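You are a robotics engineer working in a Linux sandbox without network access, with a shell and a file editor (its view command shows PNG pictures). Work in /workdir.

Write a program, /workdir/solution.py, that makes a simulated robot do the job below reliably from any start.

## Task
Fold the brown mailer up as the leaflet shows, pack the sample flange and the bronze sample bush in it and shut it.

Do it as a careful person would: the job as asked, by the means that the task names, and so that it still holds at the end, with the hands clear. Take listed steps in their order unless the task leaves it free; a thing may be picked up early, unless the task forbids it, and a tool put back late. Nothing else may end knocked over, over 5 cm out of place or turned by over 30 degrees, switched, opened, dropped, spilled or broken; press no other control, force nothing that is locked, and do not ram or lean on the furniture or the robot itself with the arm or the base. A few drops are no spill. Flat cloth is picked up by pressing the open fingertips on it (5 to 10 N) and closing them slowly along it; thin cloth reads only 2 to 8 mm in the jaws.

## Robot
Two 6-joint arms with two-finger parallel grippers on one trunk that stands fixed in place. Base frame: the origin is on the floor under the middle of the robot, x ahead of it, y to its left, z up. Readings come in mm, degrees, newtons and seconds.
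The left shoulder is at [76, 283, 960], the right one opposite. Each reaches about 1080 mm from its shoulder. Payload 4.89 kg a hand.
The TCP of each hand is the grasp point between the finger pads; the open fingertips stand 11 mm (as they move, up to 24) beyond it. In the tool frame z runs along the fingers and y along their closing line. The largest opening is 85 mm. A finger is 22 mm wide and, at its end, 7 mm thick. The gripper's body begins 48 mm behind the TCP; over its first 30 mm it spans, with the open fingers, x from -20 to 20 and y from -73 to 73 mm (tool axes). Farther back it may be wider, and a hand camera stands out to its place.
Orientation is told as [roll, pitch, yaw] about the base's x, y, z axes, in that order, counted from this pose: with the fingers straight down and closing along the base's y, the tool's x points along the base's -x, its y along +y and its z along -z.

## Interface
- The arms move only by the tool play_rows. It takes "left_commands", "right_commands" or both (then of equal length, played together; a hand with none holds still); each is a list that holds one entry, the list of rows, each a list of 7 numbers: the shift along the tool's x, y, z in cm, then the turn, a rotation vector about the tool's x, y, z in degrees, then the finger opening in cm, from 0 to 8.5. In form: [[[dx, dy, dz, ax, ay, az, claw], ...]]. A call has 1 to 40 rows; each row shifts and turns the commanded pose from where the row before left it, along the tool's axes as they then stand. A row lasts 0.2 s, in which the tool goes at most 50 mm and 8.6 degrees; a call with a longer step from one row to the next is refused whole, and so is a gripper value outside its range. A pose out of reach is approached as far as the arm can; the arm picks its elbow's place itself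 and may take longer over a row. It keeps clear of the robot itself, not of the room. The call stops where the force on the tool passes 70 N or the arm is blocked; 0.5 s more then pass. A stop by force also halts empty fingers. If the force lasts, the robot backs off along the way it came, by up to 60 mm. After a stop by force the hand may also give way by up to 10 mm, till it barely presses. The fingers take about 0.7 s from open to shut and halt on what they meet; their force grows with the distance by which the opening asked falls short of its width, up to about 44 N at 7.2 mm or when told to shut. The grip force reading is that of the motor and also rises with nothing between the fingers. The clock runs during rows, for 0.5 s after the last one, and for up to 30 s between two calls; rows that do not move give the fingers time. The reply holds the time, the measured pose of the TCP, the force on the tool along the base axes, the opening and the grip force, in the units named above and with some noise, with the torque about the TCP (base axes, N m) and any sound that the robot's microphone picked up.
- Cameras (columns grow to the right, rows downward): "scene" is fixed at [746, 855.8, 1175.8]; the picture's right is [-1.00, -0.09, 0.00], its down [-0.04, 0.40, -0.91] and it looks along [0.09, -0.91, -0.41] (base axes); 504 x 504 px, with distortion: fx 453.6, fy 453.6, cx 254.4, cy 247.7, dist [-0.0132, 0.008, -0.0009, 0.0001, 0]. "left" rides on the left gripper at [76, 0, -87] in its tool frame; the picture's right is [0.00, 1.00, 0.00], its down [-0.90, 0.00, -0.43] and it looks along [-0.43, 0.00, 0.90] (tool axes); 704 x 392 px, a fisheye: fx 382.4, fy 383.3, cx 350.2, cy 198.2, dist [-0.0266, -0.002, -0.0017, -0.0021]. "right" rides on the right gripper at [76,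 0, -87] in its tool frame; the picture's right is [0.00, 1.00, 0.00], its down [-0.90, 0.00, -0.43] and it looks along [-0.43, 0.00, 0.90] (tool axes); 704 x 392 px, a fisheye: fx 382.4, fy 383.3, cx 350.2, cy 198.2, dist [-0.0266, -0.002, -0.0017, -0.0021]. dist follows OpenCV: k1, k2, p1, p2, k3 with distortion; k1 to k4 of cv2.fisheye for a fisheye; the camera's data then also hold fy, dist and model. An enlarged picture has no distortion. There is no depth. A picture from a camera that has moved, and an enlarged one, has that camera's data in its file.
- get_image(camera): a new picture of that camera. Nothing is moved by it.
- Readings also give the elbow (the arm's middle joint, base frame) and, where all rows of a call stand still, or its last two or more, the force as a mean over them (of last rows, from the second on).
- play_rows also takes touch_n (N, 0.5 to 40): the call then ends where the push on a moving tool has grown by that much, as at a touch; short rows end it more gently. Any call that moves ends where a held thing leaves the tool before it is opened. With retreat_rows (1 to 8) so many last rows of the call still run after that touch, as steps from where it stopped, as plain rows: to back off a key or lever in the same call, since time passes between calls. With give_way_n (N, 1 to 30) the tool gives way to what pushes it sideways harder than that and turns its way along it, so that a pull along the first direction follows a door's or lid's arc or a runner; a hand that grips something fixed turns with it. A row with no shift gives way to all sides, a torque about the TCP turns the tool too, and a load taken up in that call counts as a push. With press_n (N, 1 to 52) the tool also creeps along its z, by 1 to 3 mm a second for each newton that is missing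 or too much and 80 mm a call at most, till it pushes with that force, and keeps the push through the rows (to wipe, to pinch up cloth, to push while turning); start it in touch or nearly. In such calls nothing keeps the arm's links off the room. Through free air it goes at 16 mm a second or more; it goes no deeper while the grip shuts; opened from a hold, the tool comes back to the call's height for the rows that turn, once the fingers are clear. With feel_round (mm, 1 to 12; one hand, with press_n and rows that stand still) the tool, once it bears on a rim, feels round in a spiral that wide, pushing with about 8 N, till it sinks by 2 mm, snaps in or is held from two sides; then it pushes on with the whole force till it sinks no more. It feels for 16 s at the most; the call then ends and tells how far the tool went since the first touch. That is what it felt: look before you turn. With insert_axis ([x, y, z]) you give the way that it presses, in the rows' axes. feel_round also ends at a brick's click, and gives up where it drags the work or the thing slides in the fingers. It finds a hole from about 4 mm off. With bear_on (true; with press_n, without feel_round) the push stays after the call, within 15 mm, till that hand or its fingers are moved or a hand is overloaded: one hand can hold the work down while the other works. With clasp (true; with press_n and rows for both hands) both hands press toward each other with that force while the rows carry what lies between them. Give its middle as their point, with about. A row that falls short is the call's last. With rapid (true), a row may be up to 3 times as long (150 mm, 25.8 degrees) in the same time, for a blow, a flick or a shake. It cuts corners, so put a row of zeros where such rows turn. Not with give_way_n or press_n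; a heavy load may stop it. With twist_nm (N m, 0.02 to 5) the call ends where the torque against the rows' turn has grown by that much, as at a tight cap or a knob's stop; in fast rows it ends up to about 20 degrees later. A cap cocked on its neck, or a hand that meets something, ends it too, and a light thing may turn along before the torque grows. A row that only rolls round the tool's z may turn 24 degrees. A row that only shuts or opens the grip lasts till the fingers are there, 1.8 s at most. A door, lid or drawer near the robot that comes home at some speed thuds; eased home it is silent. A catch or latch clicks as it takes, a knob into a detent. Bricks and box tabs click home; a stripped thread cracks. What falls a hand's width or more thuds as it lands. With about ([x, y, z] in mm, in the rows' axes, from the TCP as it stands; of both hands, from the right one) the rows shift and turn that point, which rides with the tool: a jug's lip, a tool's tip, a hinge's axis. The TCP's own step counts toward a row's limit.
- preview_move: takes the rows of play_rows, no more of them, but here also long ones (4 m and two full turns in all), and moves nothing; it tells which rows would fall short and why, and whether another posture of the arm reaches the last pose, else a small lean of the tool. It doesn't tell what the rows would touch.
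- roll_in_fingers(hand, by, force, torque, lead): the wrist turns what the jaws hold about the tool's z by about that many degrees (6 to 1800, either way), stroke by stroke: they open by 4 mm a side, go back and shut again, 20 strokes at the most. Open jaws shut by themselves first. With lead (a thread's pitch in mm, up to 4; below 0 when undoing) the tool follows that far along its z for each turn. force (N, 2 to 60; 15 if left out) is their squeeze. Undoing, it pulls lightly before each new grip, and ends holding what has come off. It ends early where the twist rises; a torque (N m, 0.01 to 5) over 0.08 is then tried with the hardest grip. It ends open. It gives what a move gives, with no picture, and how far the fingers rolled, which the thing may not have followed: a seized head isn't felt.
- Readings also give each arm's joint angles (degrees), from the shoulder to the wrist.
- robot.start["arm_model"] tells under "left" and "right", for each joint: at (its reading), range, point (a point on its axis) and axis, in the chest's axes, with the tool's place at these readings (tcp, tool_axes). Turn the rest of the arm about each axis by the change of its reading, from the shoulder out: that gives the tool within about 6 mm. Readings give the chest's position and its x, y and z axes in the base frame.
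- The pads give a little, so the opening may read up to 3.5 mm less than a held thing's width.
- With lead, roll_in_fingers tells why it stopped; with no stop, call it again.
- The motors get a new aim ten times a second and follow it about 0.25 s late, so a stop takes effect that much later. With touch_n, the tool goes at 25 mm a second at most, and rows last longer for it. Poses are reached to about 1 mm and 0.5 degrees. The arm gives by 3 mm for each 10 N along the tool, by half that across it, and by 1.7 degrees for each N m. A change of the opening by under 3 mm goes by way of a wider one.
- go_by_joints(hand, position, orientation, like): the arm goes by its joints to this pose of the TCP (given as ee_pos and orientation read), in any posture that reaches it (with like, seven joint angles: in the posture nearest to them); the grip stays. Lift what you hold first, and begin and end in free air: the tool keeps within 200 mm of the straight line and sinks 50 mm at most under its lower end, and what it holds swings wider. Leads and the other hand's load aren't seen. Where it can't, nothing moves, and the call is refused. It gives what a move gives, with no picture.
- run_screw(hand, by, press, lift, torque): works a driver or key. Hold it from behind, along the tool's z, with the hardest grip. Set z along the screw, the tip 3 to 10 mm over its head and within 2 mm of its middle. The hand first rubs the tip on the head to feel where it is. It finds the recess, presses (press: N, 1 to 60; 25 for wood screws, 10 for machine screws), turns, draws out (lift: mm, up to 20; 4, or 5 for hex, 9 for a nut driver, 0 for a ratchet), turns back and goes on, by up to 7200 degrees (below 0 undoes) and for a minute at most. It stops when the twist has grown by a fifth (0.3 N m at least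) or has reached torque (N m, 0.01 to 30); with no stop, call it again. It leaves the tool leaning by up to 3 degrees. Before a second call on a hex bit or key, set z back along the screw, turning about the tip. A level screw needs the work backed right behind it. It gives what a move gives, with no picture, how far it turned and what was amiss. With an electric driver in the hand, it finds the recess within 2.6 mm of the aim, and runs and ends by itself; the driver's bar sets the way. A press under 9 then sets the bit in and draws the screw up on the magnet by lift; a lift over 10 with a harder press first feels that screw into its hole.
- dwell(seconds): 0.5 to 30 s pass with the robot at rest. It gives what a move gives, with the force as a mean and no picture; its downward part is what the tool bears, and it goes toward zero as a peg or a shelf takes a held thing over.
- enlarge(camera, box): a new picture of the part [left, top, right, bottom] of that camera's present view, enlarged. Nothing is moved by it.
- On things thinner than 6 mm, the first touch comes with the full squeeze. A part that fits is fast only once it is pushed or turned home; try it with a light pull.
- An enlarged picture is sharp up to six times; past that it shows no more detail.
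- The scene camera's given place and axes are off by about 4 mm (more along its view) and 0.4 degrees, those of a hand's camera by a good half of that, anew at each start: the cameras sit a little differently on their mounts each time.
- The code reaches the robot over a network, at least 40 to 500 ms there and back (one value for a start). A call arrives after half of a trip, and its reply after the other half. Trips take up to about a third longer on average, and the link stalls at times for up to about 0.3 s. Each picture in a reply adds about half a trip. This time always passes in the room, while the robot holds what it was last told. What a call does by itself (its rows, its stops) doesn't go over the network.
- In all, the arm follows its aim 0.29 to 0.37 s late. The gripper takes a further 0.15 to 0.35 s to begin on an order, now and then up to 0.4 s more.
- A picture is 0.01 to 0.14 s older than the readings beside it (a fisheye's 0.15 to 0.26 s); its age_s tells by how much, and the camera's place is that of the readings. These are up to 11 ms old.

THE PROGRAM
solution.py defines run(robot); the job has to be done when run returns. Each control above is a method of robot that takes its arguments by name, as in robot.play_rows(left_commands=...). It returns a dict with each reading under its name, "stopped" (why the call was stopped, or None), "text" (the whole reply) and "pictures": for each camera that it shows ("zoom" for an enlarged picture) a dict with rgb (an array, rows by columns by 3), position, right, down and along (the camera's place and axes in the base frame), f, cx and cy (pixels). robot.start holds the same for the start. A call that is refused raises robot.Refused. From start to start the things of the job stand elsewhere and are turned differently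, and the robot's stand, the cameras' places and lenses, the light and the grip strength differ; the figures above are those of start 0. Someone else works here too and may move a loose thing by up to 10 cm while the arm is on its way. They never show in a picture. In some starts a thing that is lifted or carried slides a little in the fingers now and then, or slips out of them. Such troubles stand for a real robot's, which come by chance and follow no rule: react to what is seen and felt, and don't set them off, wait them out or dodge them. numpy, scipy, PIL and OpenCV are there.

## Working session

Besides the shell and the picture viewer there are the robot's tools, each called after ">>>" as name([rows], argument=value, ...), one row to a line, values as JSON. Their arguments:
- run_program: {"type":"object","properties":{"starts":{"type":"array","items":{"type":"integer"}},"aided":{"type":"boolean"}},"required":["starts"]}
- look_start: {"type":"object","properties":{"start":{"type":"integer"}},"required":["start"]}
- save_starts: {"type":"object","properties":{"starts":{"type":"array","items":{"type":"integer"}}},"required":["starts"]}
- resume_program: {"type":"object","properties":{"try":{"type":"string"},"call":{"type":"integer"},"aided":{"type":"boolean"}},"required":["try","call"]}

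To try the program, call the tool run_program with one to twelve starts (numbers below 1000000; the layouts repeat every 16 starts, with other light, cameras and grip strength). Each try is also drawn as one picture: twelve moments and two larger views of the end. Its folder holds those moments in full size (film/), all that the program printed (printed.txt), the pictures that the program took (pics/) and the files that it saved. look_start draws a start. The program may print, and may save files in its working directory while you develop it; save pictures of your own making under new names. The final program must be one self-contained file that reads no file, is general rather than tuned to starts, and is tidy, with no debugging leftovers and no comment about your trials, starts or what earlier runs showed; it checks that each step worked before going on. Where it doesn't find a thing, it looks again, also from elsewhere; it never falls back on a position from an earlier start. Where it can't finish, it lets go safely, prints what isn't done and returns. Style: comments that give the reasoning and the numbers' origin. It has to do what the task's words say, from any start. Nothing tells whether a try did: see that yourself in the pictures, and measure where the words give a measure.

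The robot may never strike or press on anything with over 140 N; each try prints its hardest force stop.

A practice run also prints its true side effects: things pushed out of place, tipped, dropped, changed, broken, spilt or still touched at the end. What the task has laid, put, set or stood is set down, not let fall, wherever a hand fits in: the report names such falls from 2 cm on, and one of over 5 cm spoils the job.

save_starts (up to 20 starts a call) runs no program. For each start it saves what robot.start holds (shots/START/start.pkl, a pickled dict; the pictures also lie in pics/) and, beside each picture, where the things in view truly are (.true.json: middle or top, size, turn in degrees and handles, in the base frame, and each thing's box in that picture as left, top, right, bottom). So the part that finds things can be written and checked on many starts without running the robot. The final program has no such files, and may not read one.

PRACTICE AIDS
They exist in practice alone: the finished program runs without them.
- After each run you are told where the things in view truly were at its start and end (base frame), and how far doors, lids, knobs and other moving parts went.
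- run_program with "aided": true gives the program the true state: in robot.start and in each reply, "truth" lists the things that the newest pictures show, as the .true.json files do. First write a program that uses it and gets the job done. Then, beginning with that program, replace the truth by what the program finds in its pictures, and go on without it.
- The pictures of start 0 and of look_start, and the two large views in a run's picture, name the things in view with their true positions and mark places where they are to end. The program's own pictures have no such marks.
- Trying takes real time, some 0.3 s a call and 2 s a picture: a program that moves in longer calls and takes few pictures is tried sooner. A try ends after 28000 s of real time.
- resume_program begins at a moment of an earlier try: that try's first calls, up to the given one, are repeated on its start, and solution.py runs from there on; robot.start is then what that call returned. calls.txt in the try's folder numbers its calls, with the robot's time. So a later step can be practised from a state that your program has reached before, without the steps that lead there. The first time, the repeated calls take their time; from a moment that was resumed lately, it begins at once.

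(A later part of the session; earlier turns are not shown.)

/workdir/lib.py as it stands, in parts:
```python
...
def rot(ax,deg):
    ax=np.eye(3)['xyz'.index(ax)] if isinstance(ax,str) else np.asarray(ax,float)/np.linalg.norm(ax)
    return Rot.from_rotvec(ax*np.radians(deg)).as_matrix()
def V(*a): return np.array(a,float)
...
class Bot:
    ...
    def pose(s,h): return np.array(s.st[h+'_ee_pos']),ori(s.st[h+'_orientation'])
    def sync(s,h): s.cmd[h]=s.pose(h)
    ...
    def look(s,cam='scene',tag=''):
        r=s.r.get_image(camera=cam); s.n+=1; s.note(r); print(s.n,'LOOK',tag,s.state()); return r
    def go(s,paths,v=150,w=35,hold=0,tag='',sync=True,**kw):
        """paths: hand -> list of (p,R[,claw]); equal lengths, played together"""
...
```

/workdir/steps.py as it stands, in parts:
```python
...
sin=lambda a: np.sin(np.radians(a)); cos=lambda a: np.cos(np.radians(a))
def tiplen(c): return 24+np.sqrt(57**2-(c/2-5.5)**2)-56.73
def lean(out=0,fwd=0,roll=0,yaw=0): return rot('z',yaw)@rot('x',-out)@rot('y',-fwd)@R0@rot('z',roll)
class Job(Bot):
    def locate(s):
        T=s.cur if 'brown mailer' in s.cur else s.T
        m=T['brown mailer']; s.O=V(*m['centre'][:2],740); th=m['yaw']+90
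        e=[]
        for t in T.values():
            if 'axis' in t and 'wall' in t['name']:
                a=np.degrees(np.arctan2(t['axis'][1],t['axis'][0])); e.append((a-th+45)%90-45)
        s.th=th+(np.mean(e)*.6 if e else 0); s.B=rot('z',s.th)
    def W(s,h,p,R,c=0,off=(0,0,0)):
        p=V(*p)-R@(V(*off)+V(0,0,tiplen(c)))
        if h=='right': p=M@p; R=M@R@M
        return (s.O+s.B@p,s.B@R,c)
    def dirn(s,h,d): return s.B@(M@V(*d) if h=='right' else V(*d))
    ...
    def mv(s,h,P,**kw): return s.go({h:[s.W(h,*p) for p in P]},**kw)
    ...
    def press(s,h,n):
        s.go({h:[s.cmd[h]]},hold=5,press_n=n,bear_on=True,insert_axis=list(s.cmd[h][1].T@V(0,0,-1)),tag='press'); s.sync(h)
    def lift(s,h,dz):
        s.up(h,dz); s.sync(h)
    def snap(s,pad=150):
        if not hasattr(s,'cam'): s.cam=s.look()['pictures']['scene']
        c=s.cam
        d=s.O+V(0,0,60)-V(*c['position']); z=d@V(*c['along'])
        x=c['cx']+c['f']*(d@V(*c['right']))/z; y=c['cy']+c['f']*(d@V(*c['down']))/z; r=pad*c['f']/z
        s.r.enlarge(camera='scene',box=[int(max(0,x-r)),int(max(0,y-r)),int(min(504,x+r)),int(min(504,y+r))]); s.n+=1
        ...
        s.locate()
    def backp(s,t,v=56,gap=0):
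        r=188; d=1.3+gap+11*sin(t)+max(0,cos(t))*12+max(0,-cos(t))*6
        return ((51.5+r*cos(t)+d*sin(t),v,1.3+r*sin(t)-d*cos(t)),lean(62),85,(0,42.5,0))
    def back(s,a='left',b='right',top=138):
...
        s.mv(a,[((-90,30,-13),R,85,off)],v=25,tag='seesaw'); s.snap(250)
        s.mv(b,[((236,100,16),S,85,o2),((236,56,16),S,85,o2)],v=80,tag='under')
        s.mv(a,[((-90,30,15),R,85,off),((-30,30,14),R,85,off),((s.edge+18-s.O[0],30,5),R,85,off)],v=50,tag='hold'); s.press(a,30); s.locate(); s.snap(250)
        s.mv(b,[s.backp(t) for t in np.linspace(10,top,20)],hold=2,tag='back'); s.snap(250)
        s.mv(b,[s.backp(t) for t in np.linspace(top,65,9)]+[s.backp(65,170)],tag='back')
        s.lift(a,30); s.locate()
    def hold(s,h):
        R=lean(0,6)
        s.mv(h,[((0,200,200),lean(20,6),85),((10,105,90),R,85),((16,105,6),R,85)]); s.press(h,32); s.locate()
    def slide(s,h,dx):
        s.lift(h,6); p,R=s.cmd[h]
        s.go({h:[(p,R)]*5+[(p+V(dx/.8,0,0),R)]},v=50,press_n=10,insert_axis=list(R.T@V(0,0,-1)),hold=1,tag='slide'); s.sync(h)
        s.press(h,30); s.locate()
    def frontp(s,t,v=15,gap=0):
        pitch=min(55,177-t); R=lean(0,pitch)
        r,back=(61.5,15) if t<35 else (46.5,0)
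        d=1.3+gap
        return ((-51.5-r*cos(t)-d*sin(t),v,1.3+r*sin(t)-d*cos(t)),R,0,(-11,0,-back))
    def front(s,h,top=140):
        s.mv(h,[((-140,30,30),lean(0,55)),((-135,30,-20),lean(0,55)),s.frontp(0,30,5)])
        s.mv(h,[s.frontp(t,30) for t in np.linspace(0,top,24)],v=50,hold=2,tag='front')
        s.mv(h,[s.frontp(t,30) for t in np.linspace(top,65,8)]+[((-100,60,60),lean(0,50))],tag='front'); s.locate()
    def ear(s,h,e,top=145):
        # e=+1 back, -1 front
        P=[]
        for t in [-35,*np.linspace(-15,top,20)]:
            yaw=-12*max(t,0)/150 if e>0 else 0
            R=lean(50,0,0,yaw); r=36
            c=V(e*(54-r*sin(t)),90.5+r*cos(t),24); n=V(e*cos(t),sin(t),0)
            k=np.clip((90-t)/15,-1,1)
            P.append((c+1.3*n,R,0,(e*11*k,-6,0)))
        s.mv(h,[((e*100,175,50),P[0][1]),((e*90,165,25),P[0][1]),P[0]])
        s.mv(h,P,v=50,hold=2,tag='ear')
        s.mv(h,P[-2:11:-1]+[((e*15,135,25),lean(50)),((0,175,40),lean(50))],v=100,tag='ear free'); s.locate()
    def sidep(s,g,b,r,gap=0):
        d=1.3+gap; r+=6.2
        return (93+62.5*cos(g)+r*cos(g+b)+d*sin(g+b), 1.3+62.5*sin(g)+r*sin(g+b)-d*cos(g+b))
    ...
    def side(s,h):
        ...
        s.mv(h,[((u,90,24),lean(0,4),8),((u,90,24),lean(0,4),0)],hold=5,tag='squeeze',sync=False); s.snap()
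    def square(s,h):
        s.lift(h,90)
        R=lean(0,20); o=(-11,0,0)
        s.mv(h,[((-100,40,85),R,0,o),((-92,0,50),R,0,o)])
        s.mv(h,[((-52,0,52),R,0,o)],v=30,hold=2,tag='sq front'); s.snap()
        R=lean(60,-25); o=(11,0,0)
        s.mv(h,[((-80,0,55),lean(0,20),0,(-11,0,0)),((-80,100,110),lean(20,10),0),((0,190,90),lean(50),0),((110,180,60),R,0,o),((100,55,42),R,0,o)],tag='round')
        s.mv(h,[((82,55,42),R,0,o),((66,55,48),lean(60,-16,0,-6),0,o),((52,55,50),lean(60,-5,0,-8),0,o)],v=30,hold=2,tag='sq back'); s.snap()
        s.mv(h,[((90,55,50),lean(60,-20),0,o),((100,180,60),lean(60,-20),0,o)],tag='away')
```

>>> resume_program(try="016_start11", call=19, aided=true)

```text
start 11: the program ran to its end; ended at 232 s after 30 calls; force stops 0; side effects: pk box is still touched; pk box right side is still touched; picture: runs/019_start11/film.png
truly, at the start (base frame, mm): brown mailer middle [740.0, -13.0, 741.0], turned -88.0 degrees; sample flange middle [878.0, -215.0, 748.0], turned -1.0 degrees; brown mailer inside top [744.0, -12.0, 743.0], turned -88.0 degrees; bronze sample bush middle [758.0, 258.0, 748.0], turned 38.0 degrees; brown mailer right front ear middle [664.0, -128.0, 741.0], turned to -0.0 degrees (shut 90.0, open 0.0); brown mailer right inner wall middle [747.0, -203.0, 741.0], turned to -0.0 degrees (shut 90.0, open 0.0); brown mailer right wall top middle [746.0, -170.0, 741.0], turned to -0.0 degrees (shut 90.0, open 0.0); brown mailer right outer wall middle [745.0, -136.0, 741.0], turned to -0.0 degrees (shut 90.0, open 0.0); brown mailer front wall middle [659.0, -16.0, 741.0], turned to 0.0 degrees (shut 90.0, open 0.0); brown mailer right back ear middle [825.0, -122.0, 741.0], turned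 to 0.0 degrees (shut 90.0, open 0.0); brown mailer left inner wall middle [733.0, 178.0, 741.0], turned to -0.0 degrees (shut 90.0, open 0.0); brown mailer left wall top middle [734.0, 145.0, 741.0], turned to -0.0 degrees (shut 90.0, open 0.0); brown mailer left front ear middle [656.0, 97.0, 741.0], turned to -0.0 degrees (shut 90.0, open 0.0); brown mailer left outer wall middle [736.0, 111.0, 741.0], turned to -0.0 degrees (shut 90.0, open 0.0); brown mailer back wall middle [822.0, -9.0, 741.0], turned to -0.0 degrees (shut 90.0, open 0.0); brown mailer right lid wing middle [907.0, -111.0, 741.0], turned to 0.0 degrees (shut 90.0, open 0.0)
truly, at the end (base frame, mm): brown mailer middle [662.0, 4.0, 741.0], turned -89.0 degrees; sample flange middle [878.0, -215.0, 748.0], turned -1.0 degrees; brown mailer inside top [666.0, 4.0, 743.0], turned -89.0 degrees; bronze sample bush middle [758.0, 258.0, 748.0], turned 38.0 degrees; brown mailer right outer wall middle [664.0, -120.0, 741.0], turned to -0.1 degrees (shut 90.0, open 0.0); brown mailer right back ear middle [728.0, -107.0, 768.0], turned to 0.0 degrees (shut 90.0, open 0.0); brown mailer front wall middle [596.0, 3.0, 768.0], turned to 62.3 degrees (shut 90.0, open 0.0); brown mailer right wall top middle [664.0, -154.0, 741.0], turned to 0.9 degrees (shut 90.0, open 0.0); brown mailer right front ear middle [598.0, -109.0, 767.0], turned to -0.9 degrees (shut 90.0, open 0.0); brown mailer right inner wall middle [665.0, -187.0, 742.0], turned to -0.0 degrees (shut 90.0, open 0.0); brown mailer left front ear middle [595.0, 116.0, 767.0], turned to -0.9 degrees (shut 90.0, open 0.0); brown mailer back wall middle [727.0, 5.0, 769.0], turned to 63.7 degrees (shut 90.0, open 0.0); brown mailer right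 lid wing middle [763.0, -99.0, 841.0], turned to 0.0 degrees (shut 90.0, open 0.0); brown mailer left outer wall middle [660.0, 128.0, 742.0], turned to 0.0 degrees (shut 90.0, open 0.0); brown mailer lid middle [762.0, 6.0, 841.0], turned to 0.9 degrees (shut 90.0, open 0.0); brown mailer left wall top middle [660.0, 162.0, 742.0], turned to 0.3 degrees (shut 90.0, open 0.0)
truly, parts that move: brown mailer right front ear turns from 90 (shut) to 0 (open) degrees: -0 at the start, -1.1 to -0 on the way, -0.9 at the end; brown mailer right inner wall turns from 90 (shut) to 0 (open) degrees: -0 at the start, -0 to -0 on the way, -0 at the end; brown mailer right wall top turns from 90 (shut) to 0 (open) degrees: -0 at the start, -0 to 0.9 on the way, 0.9 at the end; brown mailer right outer wall turns from 90 (shut) to 0 (open) degrees: -0 at the start, -0.1 to -0 on the way, -0.1 at the end; brown mailer front wall turns from 90 (shut) to 0 (open) degrees: 0 at the start, 0 to 134.2 on the way, 62.3 at the end; brown mailer right back ear turns from 90 (shut) to 0 (open) degrees: 0 at the start, 0 to 0 on the way, 0 at the end; brown mailer left inner wall turns from 90 (shut) to 0 (open) degrees: -0 at the start, -0 to -0 on the way, -0 at the end; brown mailer left wall top turns from 90 (shut) to 0 (open) degrees: -0 at the start, -0 to 0.4 on the way, 0.3 at the end
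```

```bash
cd /workdir && ./L | grep -v '^[0-9]* t=' | sed 's/o0.0 g[0-9]* | rF[-0-9,]*//'
```

```text
/workdir/runs/019_start11
1 LOOK box661,4,741.0 y-89 t0 F=72 B=64 lfe=-1 rfe=-1 rbe=0 lo=0 lt=0 ro=-0 rt=1 ri=-0 lid=1 rw=0
2 LOW t=58 l e2,1,-0 F-0.5,-0.2,0.2  box661,4,741.0 y-89 t0 F=56 B=64 lfe=-1 rfe=-1 lbe=0 rbe=0 lo=0 lt=0 ro=-0 rt=1 ri=-0 rw=0 
4 to100 t=66 l e0,-1,0 F-1.3,0.9,0.4  F=100 
dwell [ 0. -0.5 0.4]
5 HIGH t=70 l e0,-1,-1 F0.5,-0.4,-1.0  F=72 
6 to134 t=74 l e-1,1,1 F-2,-1.4,1.0  F=132 lbe=0 
7 HIGH t=78 l e1,2,1 F0.9,-0.1,-0.6  F=74 lid=1 
8 LOW t=84 l e-1,-2,-0 F1.2,-0.4,0.3  F=58 lbe=0 
10 to134 t=92 l e0,-0,0 F-2.2,0.6,2.4  F=134 lbe=0 
11 HIGH t=96 l e0,0,-0 F0.5,0.2,0.2  F=76 lid=1 
12 LOW t=102 l e0,-1,-1 F0.2,0.4,-0.5  F=60 lbe=0 
14 to134 t=110 l e-1,-0,1 F-1.1,-1.3,2.3  F=132 lbe=0 
15 HIGH t=113 l e-0,0,-0 F-0.9,-0.3,-0.2  F=76 lid=1 
16 LOW t=120 l e1,1,1 F0.5,1,-0.2  F=60 lbe=0 
18 to134 t=128 l e0,-0,-1 F-2.5,-0.3,2.2  F=134 lbe=0 
dwell [-1.3 -0.8 1.6]
dwell [-1.1 -1.7 1.4]
19 HIGH t=142 l e1,0,-0 F0.2,0,0.7  F=78 lid=1 
20 LOW t=149 l e-0,1,2 F0.3,-0.4,0.3  F=62 lbe=0 
22 to134 t=157 l e-1,-1,1 F-2.6,-1.5,1.7  F=132 lbe=0 
dwell [-1.2 -0.6 1.2]
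dwell [-1.6 -0.5 2.1]
23 HIGH t=221 l e-0,-1,0 F0.1,-0.3,-0.8  box662,4,741.0 F=78 lid=1 
24 LOW t=228 l e-1,-1,-1 F0.2,0.8,-0.8  F=62 lbe=0 
```

```bash
cd /workdir
python3 - <<'E'
s=open('steps.py').read()
i=s.index("    def backp(s"); j=s.index("    def sidep(s")
s=s[:i]+'''    def backp(s,t,v=56,gap=0):
        r=188; d=1.3+gap+11*sin(t)+max(0,cos(t))*12+max(0,-cos(t))*6
        return ((51.5+r*cos(t)+d*sin(t),v,1.3+r*sin(t)-d*cos(t)),lean(62),85,(0,42.5,0))
    def backq(s,t,r,out,fwd,v=40):
        return ((51.5+r*cos(t)+1.3*sin(t),v,1.3+r*sin(t)-1.3*cos(t)),lean(out,fwd),85,(11,48.5,0))
    def back(s,a='left',b='right'):
        R=lean(0,62); off=(11,0,0); S=lean(62); o2=(0,42.5,0)
        s.go({a:[s.W(a,(-92,30,50),R,85,off),s.W(a,(-92,30,10),R,85,off)],b:[s.W(b,(236,150,70),S,85,o2),s.W(b,(236,105,30),S,85,o2)]})
        s.mv(a,[((-90,30,-13),R,85,off)],v=25,tag='seesaw')
        s.mv(b,[((236,100,16),S,85,o2),((236,56,16),S,85,o2)],v=80,tag='under')
        s.mv(a,[((-90,30,15),R,85,off),((-30,30,14),R,85,off),((s.edge+18-s.O[0],30,5),R,85,off)],v=50,tag='hold'); s.press(a,30); s.locate()
        s.mv(b,[s.backp(t) for t in np.linspace(10,130,16)],tag='back')
        s.mv(b,[s.backq(130,150,50,-10,50),s.backq(130,100,40,-15),s.backq(130,48,30,-15)],v=100,tag='back slide'); s.snap(200)
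        s.mv(b,[s.backq(t,48,30,-15) for t in (138,146,153,160)],v=25,hold=25,tag='back set',sync=False); s.snap(200)
        s.mv(b,[s.backq(130,48,35,-15),s.backq(105,48,50,-20),s.backq(85,48,60,-20),s.backq(65,55,60,-20,60),s.backq(60,70,60,-20,170)],v=100,tag='back free')
        s.lift(a,30); s.locate()
    def hold(s,h):
        R=lean(0,6)
        s.mv(h,[((0,200,120),lean(20,6),85),((0,105,90),R,85),((0,105,30),R,85),((20,105,6),R,85)]); s.press(h,32); s.locate()
    def slide(s,h,dx):
        s.lift(h,25); R=lean(0,12)
        s.mv(h,[((7,105,12),R,85),((7,105,6),R,85)]); p,R=s.cmd[h]
        s.go({h:[(p,R)]*5+[(p+V(dx/.8,0,0),R)]},v=50,press_n=10,insert_axis=list(R.T@V(0,0,-1)),hold=1,tag='slide'); s.sync(h)
        s.press(h,30); s.locate()
    def frontp(s,t,v=15,gap=0):
        pitch=min(55,max(35,177-t)); R=lean(0,pitch)
        r,back=(61.5,15) if t<35 else (46.5,0)
        d=1.3+gap
        return ((-51.5-r*cos(t)-d*sin(t),v,1.3+r*sin(t)-d*cos(t)),R,0,(-11,0,-back))
    def front(s,h,top=160):
        s.mv(h,[((-140,30,30),lean(0,55)),((-135,30,-20),lean(0,55)),s.frontp(0,30,5)])
        s.mv(h,[s.frontp(t,30) for t in np.linspace(0,top,24)],v=50,hold=25,tag='front')
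        s.mv(h,[s.frontp(t,30) for t in np.linspace(top,75,8)]+[((-100,60,70),lean(0,50))],tag='front'); s.locate()
    def ear(s,h,e,top=165):
        # e=+1 back, -1 front
        P=[]
        for t in np.linspace(-60,top,20):
            yaw=-12*max(t,0)/150 if e>0 else 0
            R=lean(50,0,0,yaw); r=32
            c=V(e*(52-r*sin(t)),90.5+r*cos(t),20); n=V(e*cos(t),sin(t),0)
            if t<0: c=V(e*(52-50*sin(t)),90.5+r,20); n=V(e,0,0)
            k=np.clip((90-t)/15,-1,1)
            P.append((c+1.3*n,R,0,(e*11*k,-6,0)))
        R=lean(50)
        s.mv(h,[((e*105,165,45),R),((e*108,150,22),R),P[0]])
        s.mv(h,P,v=60,hold=20,tag='ear')
        s.mv(h,P[-2:12:-1]+[((e*15,115,22),R),((e*15,150,50),R)],v=100,tag='ear free')
        s.mv(h,[((e*105,150,50),R),((e*105,75,50),R)])
        s.mv(h,[((e*51,75,50),R,0,(e*11,0,0))],v=60,hold=1,tag='nudge')
        s.mv(h,[((e*85,75,50),R),((e*85,160,50),R)],tag='rest'); s.locate()
'''+s[j:]
open('steps.py','w').write(s)
E
cat > solution.py <<'E'
import sys; sys.path.insert(0,'/workdir')
from steps import *
def run(robot):
    s=Job(robot); s.look(); s.locate()
    s.edge=610
    s.back()
    s.hold('right'); s.front('left'); s.slide('right',s.edge+20-s.O[0]); s.look()
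    s.ear('left',-1); s.ear('left',1); s.look()
    s.side('left')
    s.mv('left',[((-8,90,24),lean(0,4),50)],hold=4); s.mv('left',[((-8,90,90),lean(0,4),50)],v=50); s.snap(); s.look('left')
E
```

```text
(no output)
```

>>> resume_program(try="016_start11", call=3, aided=true)

```text
start 11: the program ran to its end; ended at 148 s after 57 calls; force stops 0; side effects: pk box is still touched; pk box right side is still touched; picture: runs/020_start11/film.png
truly, at the start (base frame, mm): brown mailer middle [740.0, -13.0, 741.0], turned -88.0 degrees; sample flange middle [878.0, -215.0, 748.0], turned -1.0 degrees; brown mailer inside top [744.0, -12.0, 743.0], turned -88.0 degrees; bronze sample bush middle [758.0, 258.0, 748.0], turned 38.0 degrees; brown mailer right front ear middle [664.0, -128.0, 741.0], turned to -0.0 degrees (shut 90.0, open 0.0); brown mailer right inner wall middle [747.0, -203.0, 741.0], turned to -0.0 degrees (shut 90.0, open 0.0); brown mailer right wall top middle [746.0, -170.0, 741.0], turned to -0.0 degrees (shut 90.0, open 0.0); brown mailer right outer wall middle [745.0, -136.0, 741.0], turned to -0.0 degrees (shut 90.0, open 0.0); brown mailer front wall middle [659.0, -16.0, 741.0], turned to 0.0 degrees (shut 90.0, open 0.0); brown mailer right back ear middle [825.0, -122.0, 741.0], turned to 0.0 degrees (shut 90.0, open 0.0); brown mailer left inner wall middle [733.0, 178.0, 741.0], turned to -0.0 degrees (shut 90.0, open 0.0); brown mailer left wall top middle [734.0, 145.0, 741.0], turned to -0.0 degrees (shut 90.0, open 0.0); brown mailer left front ear middle [656.0, 97.0, 741.0], turned to -0.0 degrees (shut 90.0, open 0.0); brown mailer left outer wall middle [736.0, 111.0, 741.0], turned to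 -0.0 degrees (shut 90.0, open 0.0); brown mailer back wall middle [822.0, -9.0, 741.0], turned to -0.0 degrees (shut 90.0, open 0.0); brown mailer right lid wing middle [907.0, -111.0, 741.0], turned to 0.0 degrees (shut 90.0, open 0.0)
truly, at the end (base frame, mm): brown mailer middle [631.0, 1.0, 742.0], turned -95.0 degrees; sample flange middle [878.0, -215.0, 748.0], turned -1.0 degrees; brown mailer inside top [635.0, 0.0, 743.0], turned -95.0 degrees; bronze sample bush middle [758.0, 258.0, 748.0], turned 38.0 degrees; brown mailer right outer wall middle [620.0, -123.0, 741.0], turned to -0.1 degrees (shut 90.0, open 0.0); brown mailer left wall top middle [639.0, 91.0, 803.0], turned to 74.8 degrees (shut 90.0, open 0.0); brown mailer right wall top middle [618.0, -157.0, 741.0], turned to 1.1 degrees (shut 90.0, open 0.0); brown mailer right back ear middle [680.0, -116.0, 770.0], turned to -10.0 degrees (shut 90.0, open 0.0); brown mailer right front ear middle [563.0, -106.0, 770.0], turned to -12.3 degrees (shut 90.0, open 0.0); brown mailer left lid wing middle [701.0, 99.0, 852.0], turned to 1.4 degrees (shut 90.0, open 0.0); brown mailer left inner wall middle [639.0, 87.0, 775.0], turned to 104.3 degrees (shut 90.0, open 0.0); brown mailer left outer wall middle [639.0, 94.0, 772.0], turned to 89.7 degrees (shut 90.0, open 0.0); brown mailer left front ear middle [608.0, 93.0, 772.0], turned to 89.4 degrees (shut 90.0, open 0.0); brown mailer right inner wall middle [615.0, -189.0, 742.0], turned to -0.0 degrees (shut 90.0, open 0.0); brown mailer left back ear middle [671.0, 88.0, 773.0], turned to 89.4 degrees (shut 90.0, open 0.0); brown mailer right lid wing middle [684.0, -109.0, 852.0], turned to 0.6 degrees (shut 90.0, open 0.0)
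truly, parts that move: brown mailer right front ear turns from 90 (shut) to 0 (open) degrees: -0 at the start, -27.9 to -0 on the way, -12.3 at the end; brown mailer right inner wall turns from 90 (shut) to 0 (open) degrees: -0 at the start, -0 to -0 on the way, -0 at the end; brown mailer right wall top turns from 90 (shut) to 0 (open) degrees: -0 at the start, -0 to 1.1 on the way, 1.1 at the end; brown mailer right outer wall turns from 90 (shut) to 0 (open) degrees: -0 at the start, -0.1 to 0.3 on the way, -0.1 at the end; brown mailer front wall turns from 90 (shut) to 0 (open) degrees: 0 at the start, -3.2 to 146.9 on the way, 85.5 at the end; brown mailer right back ear turns from 90 (shut) to 0 (open) degrees: 0 at the start, -24.4 to 0 on the way, -10 at the end; brown mailer left inner wall turns from 90 (shut) to 0 (open) degrees: -0 at the start, -0 to 109.2 on the way, 104.3 at the end; brown mailer left wall top turns from 90 (shut) to 0 (open) degrees: -0 at the start, -0 to 93.2 on the way, 74.8 at the end
```

```bash
cd /workdir && ./L; ./Z 4
```

```text
/workdir/runs/020_start11
1 LOOK box659,1,742.0 y-89 t0 F=0 B=-0 lfe=0 rfe=0 lbe=0 rbe=0 lo=-0 lt=0 li=-0 ro=-0 rt=0 ri=-0
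2 t=13 l e-1,-1,-1 F-0.2,0.2,0.1 o84.8 g0 | r e1,-1,1 F0.2,-0.2,-0.4 o84.9 g0 box659,1,742.0 y-89 t0 F=0 B=-0 lfe=0 rfe=0 rbe=0 lo=-0 lt=0 li=-0 ro=-0 lid=0 rw=0 tk=-0 
3 seesaw t=15 l e0,1,1 F-0.1,0.3,1.2 o84.8 g0 | rF-0,-1,0 box656,1,757.0 y-90 t18 F=-3 lo=0 ro=0 
4 under t=17 lF-1,-1,2 | r e-1,0,-0 F0.4,0.1,0.0 o84.9 g0 box657,1,756.0 t17 B=-1 lid=-0 lw=0 
5 hold t=20 l e0,-2,1 F0.4,1.1,-0.5 o84.8 g0 | rF0,-1,-0 box659,1,747.0 y-89 t6 F=-1 lbe=0 li=-0 
6 press t=22 l e0,-1,-3 F2.2,-0.7,29.9 o85.6 g1 | rF0,0,-1 box660,1,741.0 t0 B=6 lid=4 tk=0 
7 back t=26 lF1,-0,31 | r e-1,-1,1 F0.7,0.2,-0.2 o84.9 g0 B=123 lid=9 lw=0 tk=2 
8 back slide t=28 lF2,-2,30 | r e1,0,0 F1.1,0.5,2.8 o85.5 g0 B=127 rbe=0 lid=1 tk=1 
9 LOOK box660,1,741.0 y-89 t0 F=-1 B=127 lfe=0 lbe=0 rbe=0 lo=0 lt=0 ro=0 lid=1 lw=0 rw=0 tk=1
11 back set t=36 lF-1,0,30 | r e3,-3,3 F6.7,-6.2,8.7 o85.9 g0 box660,2,741.0 B=145 lbe=-24 rbe=-24 lid=-3 
13 back free t=41 lF0,-0,31 | r e2,0,-2 F-0.9,-0.6,0.5 o85.1 g0 box659,2,741.0 B=84 rfe=0 lbe=-10 rbe=-10 rt=0 lid=-0 
14 t=42 l e-1,2,-14 F-0.1,0.2,-0.2 o85.2 g0 | rF0,0,0 lw=0 
15 t=47 lF0,0,0 | r e0,1,0 F-0.3,-0.4,0.1 o85.1 g0 box660,1,741.0 y-91 B=80 rfe=0 ri=-0 lid=0 rw=1 
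16 press t=49 lF0,-1,-0 | r e0,1,-3 F-7.6,-0.2,32.4 o85.9 g2 ro=-0 rt=1 
17 t=51 l e1,-1,2 F0.2,-0.8,0.4 o0.0 g23 | rF-7,0,32 lt=0 
18 front t=60 l e-3,-1,9 F-12.6,2.9,19.1 o0.0 g18 | rF-2,-3,31 box663,1,741.0 y-92 F=147 lfe=-28 rfe=-28 lbe=-10 
19 front t=63 l e-3,-1,9 F-11.2,2.9,18.2 o0.0 g18 | rF-2,-1,32 
20 front t=66 l e1,-1,0 F-0.2,-0.3,0.4 o0.0 g23 | rF-3,-2,32 F=86 lfe=-12 rfe=-12 lt=0 
21 t=68 lF-0,-1,1 | r e-1,-1,-16 F-0.4,-0.4,0.1 o85.2 g0 box663,1,742.0 
22 t=69 lF0,-0,0 | r e0,2,1 F0.2,0,-0.6 o85.2 g0 
23 slide t=72 lF0,-0,0 | r e2,-0,-1 F3.5,-0.9,8.8 o85.9 g2 box630,1,742.0 y-95 F=85 B=77 lo=-0 lid=-0 
24 press t=74 lF0,-0,-1 | r e0,0,-0 F-0.7,-0.6,29.0 o86.4 g2 
25 LOOK box630,1,742.0 y-95 t0 F=85 B=77 lfe=-12 rfe=-12 rbe=-10 lo=-0 lt=0 ro=-0 rt=1 ri=-0 lid=-0 rw=1
26 t=78 l e0,0,1 F0.3,-0.4,-0.4 o0.0 g23 | rF0,0,30 li=-0 
27 ear t=87 l e-0,0,-2 F0.9,0.8,0.5 o0.0 g23 | rF-0,-3,29 y-94 F=79 lfe=160 lbe=-10 
28 ear free t=90 l e-1,-1,0 F0,-0.2,-0.2 o0.0 g23 | rF-0,-1,29 lfe=92 lw=0 
29 t=92 l e0,1,2 F-0.1,0.2,-0.3 o0.0 g22 | rF0,-1,30 F=79 rw=1 
30 nudge t=94 l e0,-0,-1 F-2.2,1.2,-0.4 o0.0 g22 | rF0,-1,29 box630,1,741.0 y-95 F=93 lbe=-10 
31 rest t=95 l e1,-1,-2 F-0.2,0.3,0.3 o0.0 g23 | rF-1,-2,29 box630,1,742.0 F=86 li=-0 
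32 t=98 l e-1,2,0 F0.1,-0.3,0.2 o0.0 g22 | rF-0,-0,29 lbe=-10 lw=0 
33 ear t=107 l e0,-2,1 F-1,0.1,-0.4 o0.0 g22 | rF-0,-1,29 B=74 lfe=92 lbe=161 
34 ear free t=110 l e-0,1,-0 F0,0.2,0.9 o0.0 g23 | rF-0,-1,29 F=86 lbe=93 lw=1 
35 t=112 l e0,-1,-1 F-0.1,-0.2,-0.3 o0.0 g22 | rF1,0,28 B=75 lid=-0 rw=1 
36 nudge t=114 l e-1,0,1 F0.7,0.1,0.0 o0.0 g22 | rF-0,-1,29 B=93 lfe=92 lid=1 lw=4 
37 rest t=116 l e-0,-0,-2 F0.2,-0.4,-0.3 o0.0 g22 | rF-0,-2,29 B=84 lt=0 li=-0 lw=2 
38 LOOK box630,1,742.0 y-95 t0 B=84 rfe=-12 lbe=93 rbe=-10 lo=-0 lt=0 li=-0 ro=-0 rt=1 ri=-0 lw=2 rw=1
u -55.78264626373448
39 t=118 l e-0,0,1 F-0.1,-0.3,-0.3 o45.6 g0 | rF-1,-0,29 F=86 lfe=92 
40 raise t=123 l e0,-1,1 F0.4,0.3,-0.1 o45.6 g0 | rF1,-1,28 box632,0,742.0 lbe=93 lo=89 lt=5 li=4 lid=1 lw=2 
42 top t=126 l e0,-1,1 F-0.7,0.8,1.4 o45.6 g1 | rF2,-1,30 F=86 lfe=98 lbe=95 lo=91 lt=70 li=11 
44 let go t=128 l e-1,1,-2 F0,-0.1,-0.3 o45.6 g0 | rF0,-2,28 box632,1,742.0 B=84 lfe=92 lt=34 li=1 lw=2 rw=1 
45 t=130 l e-1,1,1 F0.3,0,0.0 o36.5 g0 | rF1,-1,29 lo=48 
46 over t=134 l e2,-1,1 F0.7,1.7,2.4 o36.5 g0 | rF0,-1,29 lfe=92 lbe=93 lo=90 lt=79 li=9 lid=1 
48 down t=136 l e2,-1,3 F-0.6,0,3.3 o36.8 g0 | rF0,-1,29 F=86 lt=92 li=29 
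49 down t=138 l e1,-1,1 F-0.3,-0.6,1.6 o36.8 g1 | rF1,-1,29 lbe=91 lt=93 li=52 
51 squeeze t=141 l e1,-2,1 F0.7,-3.2,-0.2 o18.0 g15 | rF0,-2,29 box631,1,742.0 lfe=89 lbe=89 lo=89 lt=83 li=84 
52 squeeze t=143 l e1,-0,2 F-2.2,1.7,4.3 o9.4 g24 | rF-0,-1,28 box631,1,741.0 lfe=90 lbe=90 lo=90 lt=71 li=109 lw=1 
54 t=145 l e2,-1,0 F-0.3,-1,-0.7 o49.3 g0 | rF0,-1,29 box631,1,742.0 lfe=89 lbe=89 lt=74 li=105 
55 t=147 l e-1,0,1 F-0.2,0.1,0.5 o49.3 g0 | rF1,-1,29 lt=75 li=104 rw=1 
57 LOOK box631,1,742.0 y-95 t0 lfe=89 rfe=-12 lbe=89 rbe=-10 lo=90 lt=75 li=104 ro=-0 rt=1 ri=-0 lw=1 rw=1
8
```

View /workdir/v/z.png

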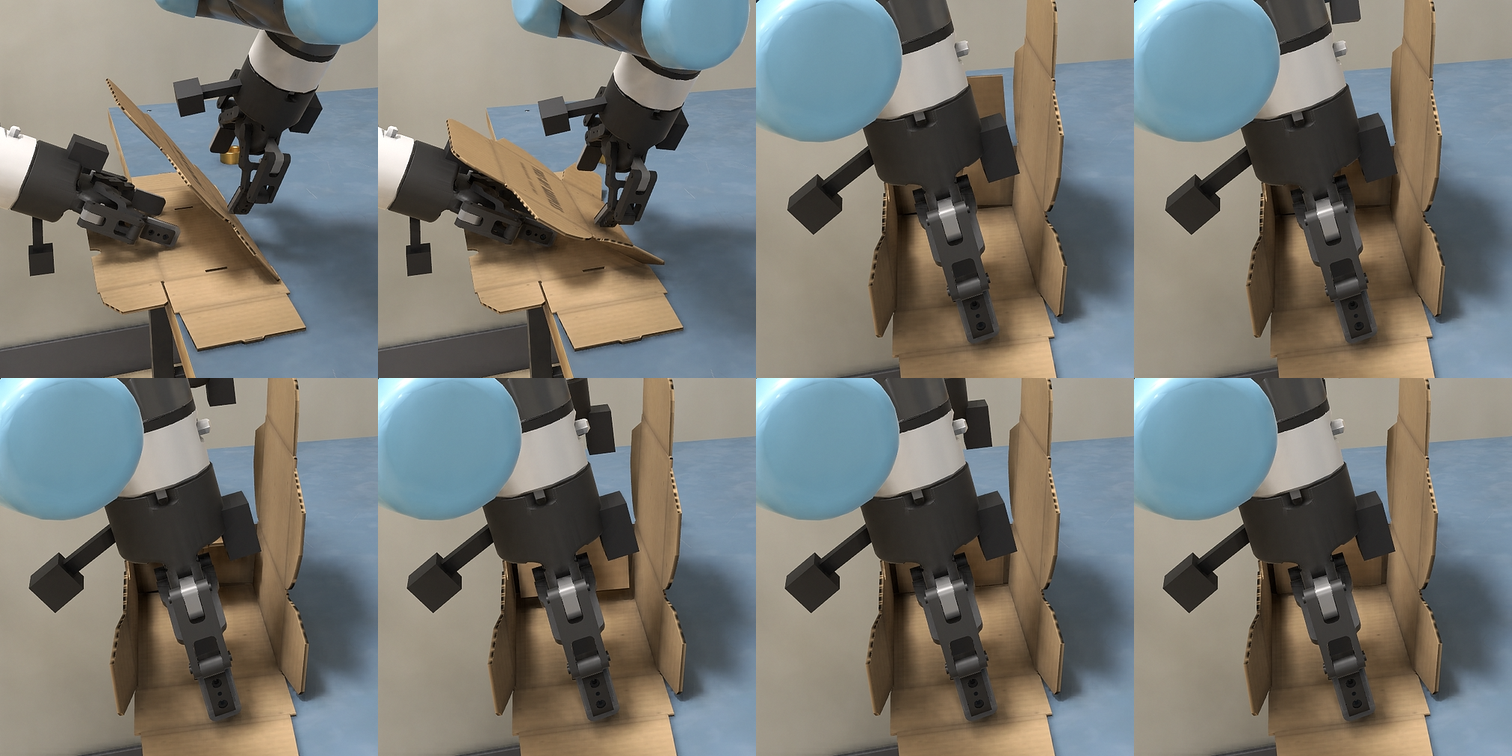

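```bash
cd /workdir
ls runs/020_start11/pics | tail -3; tail -3 runs/020_start11/calls.txt
```

```text
077_zoom.png
078_left.json
078_left.png
58 147.2 s play_rows
59 147.4 s enlarge
60 147.5 s get_image
```

```bash
cd /workdir && python3 - <<'E'
s=open('steps.py').read()
i=s.index("    def square(s")
s=s[:i]+'''    def seat(s,h):
        R=lean(0,4)
        s.mv(h,[((-8,90,24),R,40)],hold=4); s.mv(h,[((-8,90,80),R,40),((-5,89,80),R,0)],hold=3); s.mv(h,[((-5,89,69),R,0)])
        s.go({h:[s.cmd[h]]},hold=20,press_n=20,tag='seat'); s.sync(h); s.lift(h,15)
    def grip(s,h,u=-8,fwd=4,z=35):
        R=lean(0,fwd); s.locate()
        s.mv(h,[((u-45*np.tan(np.radians(fwd)),90,z+45),R,30),((u,90,z),R,30)],v=80); s.mv(h,[((u,90,z),R,4)],hold=4,tag='grip')
    def ungrip(s,h):
        p,R=s.cmd[h]; s.go({h:[(p,R,30)]},hold=3); s.go({h:[(p-60*R[:,2],R,30)]}); s.locate()
    def shift(s,h,O,th):
        s.locate(); p,R=s.pose(h); D=rot('z',th-s.th); q=O+D@(p-s.O); z=V(0,0,2)
        s.go({h:[(p+z,R),(q+z,D@R),(q,D@R)]},v=80,tag='shift'); s.locate()
    def wing(s,h,top=165):
        P=[]; R=lean(58)
        for t in np.linspace(-50,top,20):
            r=38; u=np.interp(t,[-50,0,60,120],[60,50,50,66])
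            c=V(u-r*sin(t),82.5+r*cos(t),116); n=V(cos(t),sin(t),0)
            if t<0: c[1]=82.5+r; n=V(1,0,0)
            P.append((c+1.3*n,lean(58,0,0,10*max(t,0)/150),0,(11*np.clip((90-t)/15,-1,1),-6,0)))
        s.mv(h,[((0,175,110),R),((100,165,116),R),P[0]])
        s.mv(h,P,v=60,hold=20,tag='wing'); s.snap()
        s.mv(h,P[-2:11:-1]+[((15,130,116),R),((0,170,130),lean(40))],v=100,tag='wing free'); s.locate()
    def pack(s,h,name,v,w):
        c=V(*s.T[name]['centre'][:2],740); R=s.W(h,(0,0,0),lean(0,8))[1]
        def at(p,z,c): return (p+V(0,0,z)-R[:,2]*tiplen(w),R,c)
        s.go({h:[at(c,110,w+25),at(c,8,w+25)]},v=200); s.go({h:[at(c,8,0)]},hold=4,tag='grasp')
        q=s.O+s.dirn(h,(-10,v,0))
        s.go({h:[at(c,90,0),at(V(q[0]-15,c[1],740),90,0),at(q-V(15,0,0),90,0),at(q,85,0),at(q,18,0)]},tag='carry')
        s.go({h:[at(q,5,0)]},v=15,touch_n=3,tag='set'); p,R=s.cmd[h]
        s.go({h:[(p,R,w+7)]},hold=4); s.snap(); s.go({h:[at(q,90,w+7),at(q+s.dirn(h,(-25,0,0)),100,w+7),at(q+s.dirn(h,(-25,190,0)),100,w+7)]},tag='out'); s.locate()
    def backing(s,h):
        R=lean(60,0,0,-10); o=(11,0,0)
        s.mv(h,[((110,190,70),R,0,o),((85,25,50),R,0,o),((53,25,50),R,0,o)],v=120,tag='backing'); s.locate()
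    def tuck(s,h,top=95):
        v=-15
        s.mv(h,[((0,150,250),lean(0,0,45),40),((54,v,240),lean(0,0,90),40),((54,v,177),lean(0,0,90),40)])
        s.mv(h,[((54,v,175),lean(0,0,90),5)],hold=4,tag='pinch')
        P=[((np.interp(t,[0,20],[54,46])-12*sin(t),v,163+12*cos(t)),lean(0,t,90),5) for t in np.linspace(0,top,14)]
        s.mv(h,P,tag='tuck'); s.snap(200)
        s.mv(h,[((36,v,168),lean(0,70,90),40),((28,v,180),lean(0,50,90),45),((-10,v,215),lean(0,45,90),45),((20,v,235),lean(0,0,90),45)],tag='tuck free'); s.locate()
    def shut(s,h):
        v=-15; c=45; o=(0,-c/2,0)
        def at(a,th,r,fwd=0):
            C=V(51.5-100.3*cos(a),v,62.8+100.3*sin(a)); p=th-a
            return (C+r*V(-cos(p),0,-sin(p))+1.3*V(-sin(p),0,cos(p)),lean(0,fwd,90),c,o)
        s.mv(h,[at(88,35,50,-20),at(88,45,36,-20),at(86,65,36,-20),at(84,85,36,-20)],v=60,tag='shut'); s.snap(200)
        s.mv(h,[at(72,88,36,-12),at(60,90,35,-2)],v=60,tag='shut',sync=False)
        s.mv(h,[at(50,93,32),at(42,98,28),at(35,110,25,5)],v=60,tag='shut',sync=False); s.snap()
        s.mv(h,[at(28,111,22),at(20,108,14)],v=40,tag='shut',sync=False); s.snap()
        R=lean(0,0,90)
        s.mv(h,[((-56,v,74),R,c,o),((-58,v,64),R,c,o)],v=30,hold=20,tag='shut',sync=False); s.snap()
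        s.mv(h,[((-58,v,100),R,c,o)],v=50,hold=5,tag='off')
'''
open('steps.py','w').write(s)
E
cat > solution.py <<'E'
import sys; sys.path.insert(0,'/workdir')
from steps import *
def run(robot):
    s=Job(robot); s.look(); s.locate()
    s.edge=610
    s.T['sample flange']={'centre':[878,-215,748]}; s.T['bronze sample bush']={'centre':[758,258,748]}
    s.seat('left'); s.grip('left')
    s.lift('right',80); s.mv('right',[((-20,190,90),lean(30))])
    s.shift('left',V(630,0,740),-1)
    s.ear('right',-1); s.ear('right',1); s.look()
    s.side('right'); s.seat('right'); s.mv('right',[((-20,170,100),lean(30))])
    s.shift('left',V(720,0,740),0); s.look()
    s.wing('right'); s.grip('right',-22,20,42); s.ungrip('left'); s.wing('left'); s.ungrip('right'); s.mv('right',[((-40,220,110),lean(0,8))]); s.look()
    s.pack('right','sample flange',30,27); s.pack('left','bronze sample bush',25,38); s.look()
    s.backing('right'); s.tuck('left'); s.look(); s.shut('left')
    s.mv('right',[((100,40,50),lean(60)),((100,190,80),lean(60))]); s.mv('left',[((-58,150,200),lean(0,0,90))]); s.snap()
    s.st=robot.dwell(seconds=20); s.look()
E
```

```text
(no output)
```

>>> resume_program(try="020_start11", call=57, aided=true)

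```text
start 11: the program ran to its end; ended at 391 s after 104 calls; force stops 0; side effects: none; picture: runs/021_start11/film.png
truly, at the start (base frame, mm): brown mailer middle [740.0, -13.0, 741.0], turned -88.0 degrees; sample flange middle [878.0, -215.0, 748.0], turned -1.0 degrees; brown mailer inside top [744.0, -12.0, 743.0], turned -88.0 degrees; bronze sample bush middle [758.0, 258.0, 748.0], turned 38.0 degrees; brown mailer right front ear middle [664.0, -128.0, 741.0], turned to -0.0 degrees (shut 90.0, open 0.0); brown mailer right inner wall middle [747.0, -203.0, 741.0], turned to -0.0 degrees (shut 90.0, open 0.0); brown mailer right wall top middle [746.0, -170.0, 741.0], turned to -0.0 degrees (shut 90.0, open 0.0); brown mailer right outer wall middle [745.0, -136.0, 741.0], turned to -0.0 degrees (shut 90.0, open 0.0); brown mailer front wall middle [659.0, -16.0, 741.0], turned to 0.0 degrees (shut 90.0, open 0.0); brown mailer right back ear middle [825.0, -122.0, 741.0], turned to 0.0 degrees (shut 90.0, open 0.0); brown mailer left inner wall middle [733.0, 178.0, 741.0], turned to -0.0 degrees (shut 90.0, open 0.0); brown mailer left wall top middle [734.0, 145.0, 741.0], turned to -0.0 degrees (shut 90.0, open 0.0); brown mailer left front ear middle [656.0, 97.0, 741.0], turned to -0.0 degrees (shut 90.0, open 0.0); brown mailer left outer wall middle [736.0, 111.0, 741.0], turned to -0.0 degrees (shut 90.0, open 0.0); brown mailer back wall middle [822.0, -9.0, 741.0], turned to -0.0 degrees (shut 90.0, open 0.0); brown mailer right lid wing middle [907.0, -111.0, 741.0], turned to 0.0 degrees (shut 90.0, open 0.0)
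truly, at the end (base frame, mm): brown mailer middle [744.0, 6.0, 741.0], turned -90.0 degrees; sample flange middle [732.0, -24.0, 751.0], turned -4.0 degrees; brown mailer inside top [748.0, 6.0, 743.0], turned -90.0 degrees; bronze sample bush middle [733.0, 31.0, 751.0], turned 39.0 degrees; brown mailer right back ear middle [772.0, -84.0, 770.0], turned to 89.5 degrees (shut 90.0, open 0.0); brown mailer right wall top middle [744.0, -84.0, 802.0], turned to 91.9 degrees (shut 90.0, open 0.0); brown mailer right lid wing middle [757.0, -74.0, 843.0], turned to 94.5 degrees (shut 90.0, open 0.0); brown mailer right outer wall middle [744.0, -88.0, 772.0], turned to 89.6 degrees (shut 90.0, open 0.0); brown mailer right inner wall middle [744.0, -80.0, 773.0], turned to 87.5 degrees (shut 90.0, open 0.0); brown mailer left lid wing middle [758.0, 86.0, 843.0], turned to 94.3 degrees (shut 90.0, open 0.0); brown mailer right front ear middle [714.0, -84.0, 771.0], turned to 89.4 degrees (shut 90.0, open 0.0); brown mailer tuck flap middle [737.0, 6.0, 905.0], turned to 56.0 degrees (shut 90.0, open 0.0); brown mailer left wall top middle [744.0, 96.0, 803.0], turned to 89.2 degrees (shut 90.0, open 0.0); brown mailer left front ear middle [715.0, 96.0, 771.0], turned to 89.4 degrees (shut 90.0, open 0.0); brown mailer left outer wall middle [744.0, 99.0, 772.0], turned to 89.5 degrees (shut 90.0, open 0.0); brown mailer left inner wall middle [744.0, 92.0, 773.0], turned to 90.1 degrees (shut 90.0, open 0.0)
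truly, parts that move: brown mailer right front ear turns from 90 (shut) to 0 (open) degrees: -0 at the start, -27.9 to 154.1 on the way, 89.4 at the end; brown mailer right inner wall turns from 90 (shut) to 0 (open) degrees: -0 at the start, -0 to 109.4 on the way, 87.5 at the end; brown mailer right wall top turns from 90 (shut) to 0 (open) degrees: -0 at the start, -0 to 99.5 on the way, 91.9 at the end; brown mailer right outer wall turns from 90 (shut) to 0 (open) degrees: -0 at the start, -0.1 to 90.4 on the way, 89.6 at the end; brown mailer front wall turns from 90 (shut) to 0 (open) degrees: 0 at the start, -3.2 to 146.9 on the way, 89.2 at the end; brown mailer right back ear turns from 90 (shut) to 0 (open) degrees: 0 at the start, -24.4 to 158.8 on the way, 89.5 at the end; brown mailer left inner wall turns from 90 (shut) to 0 (open) degrees: -0 at the start, -0 to 109.2 on the way, 90.1 at the end; brown mailer left wall top turns from 90 (shut) to 0 (open) degrees: -0 at the start, -0 to 93.2 on the way, 89.2 at the end
```

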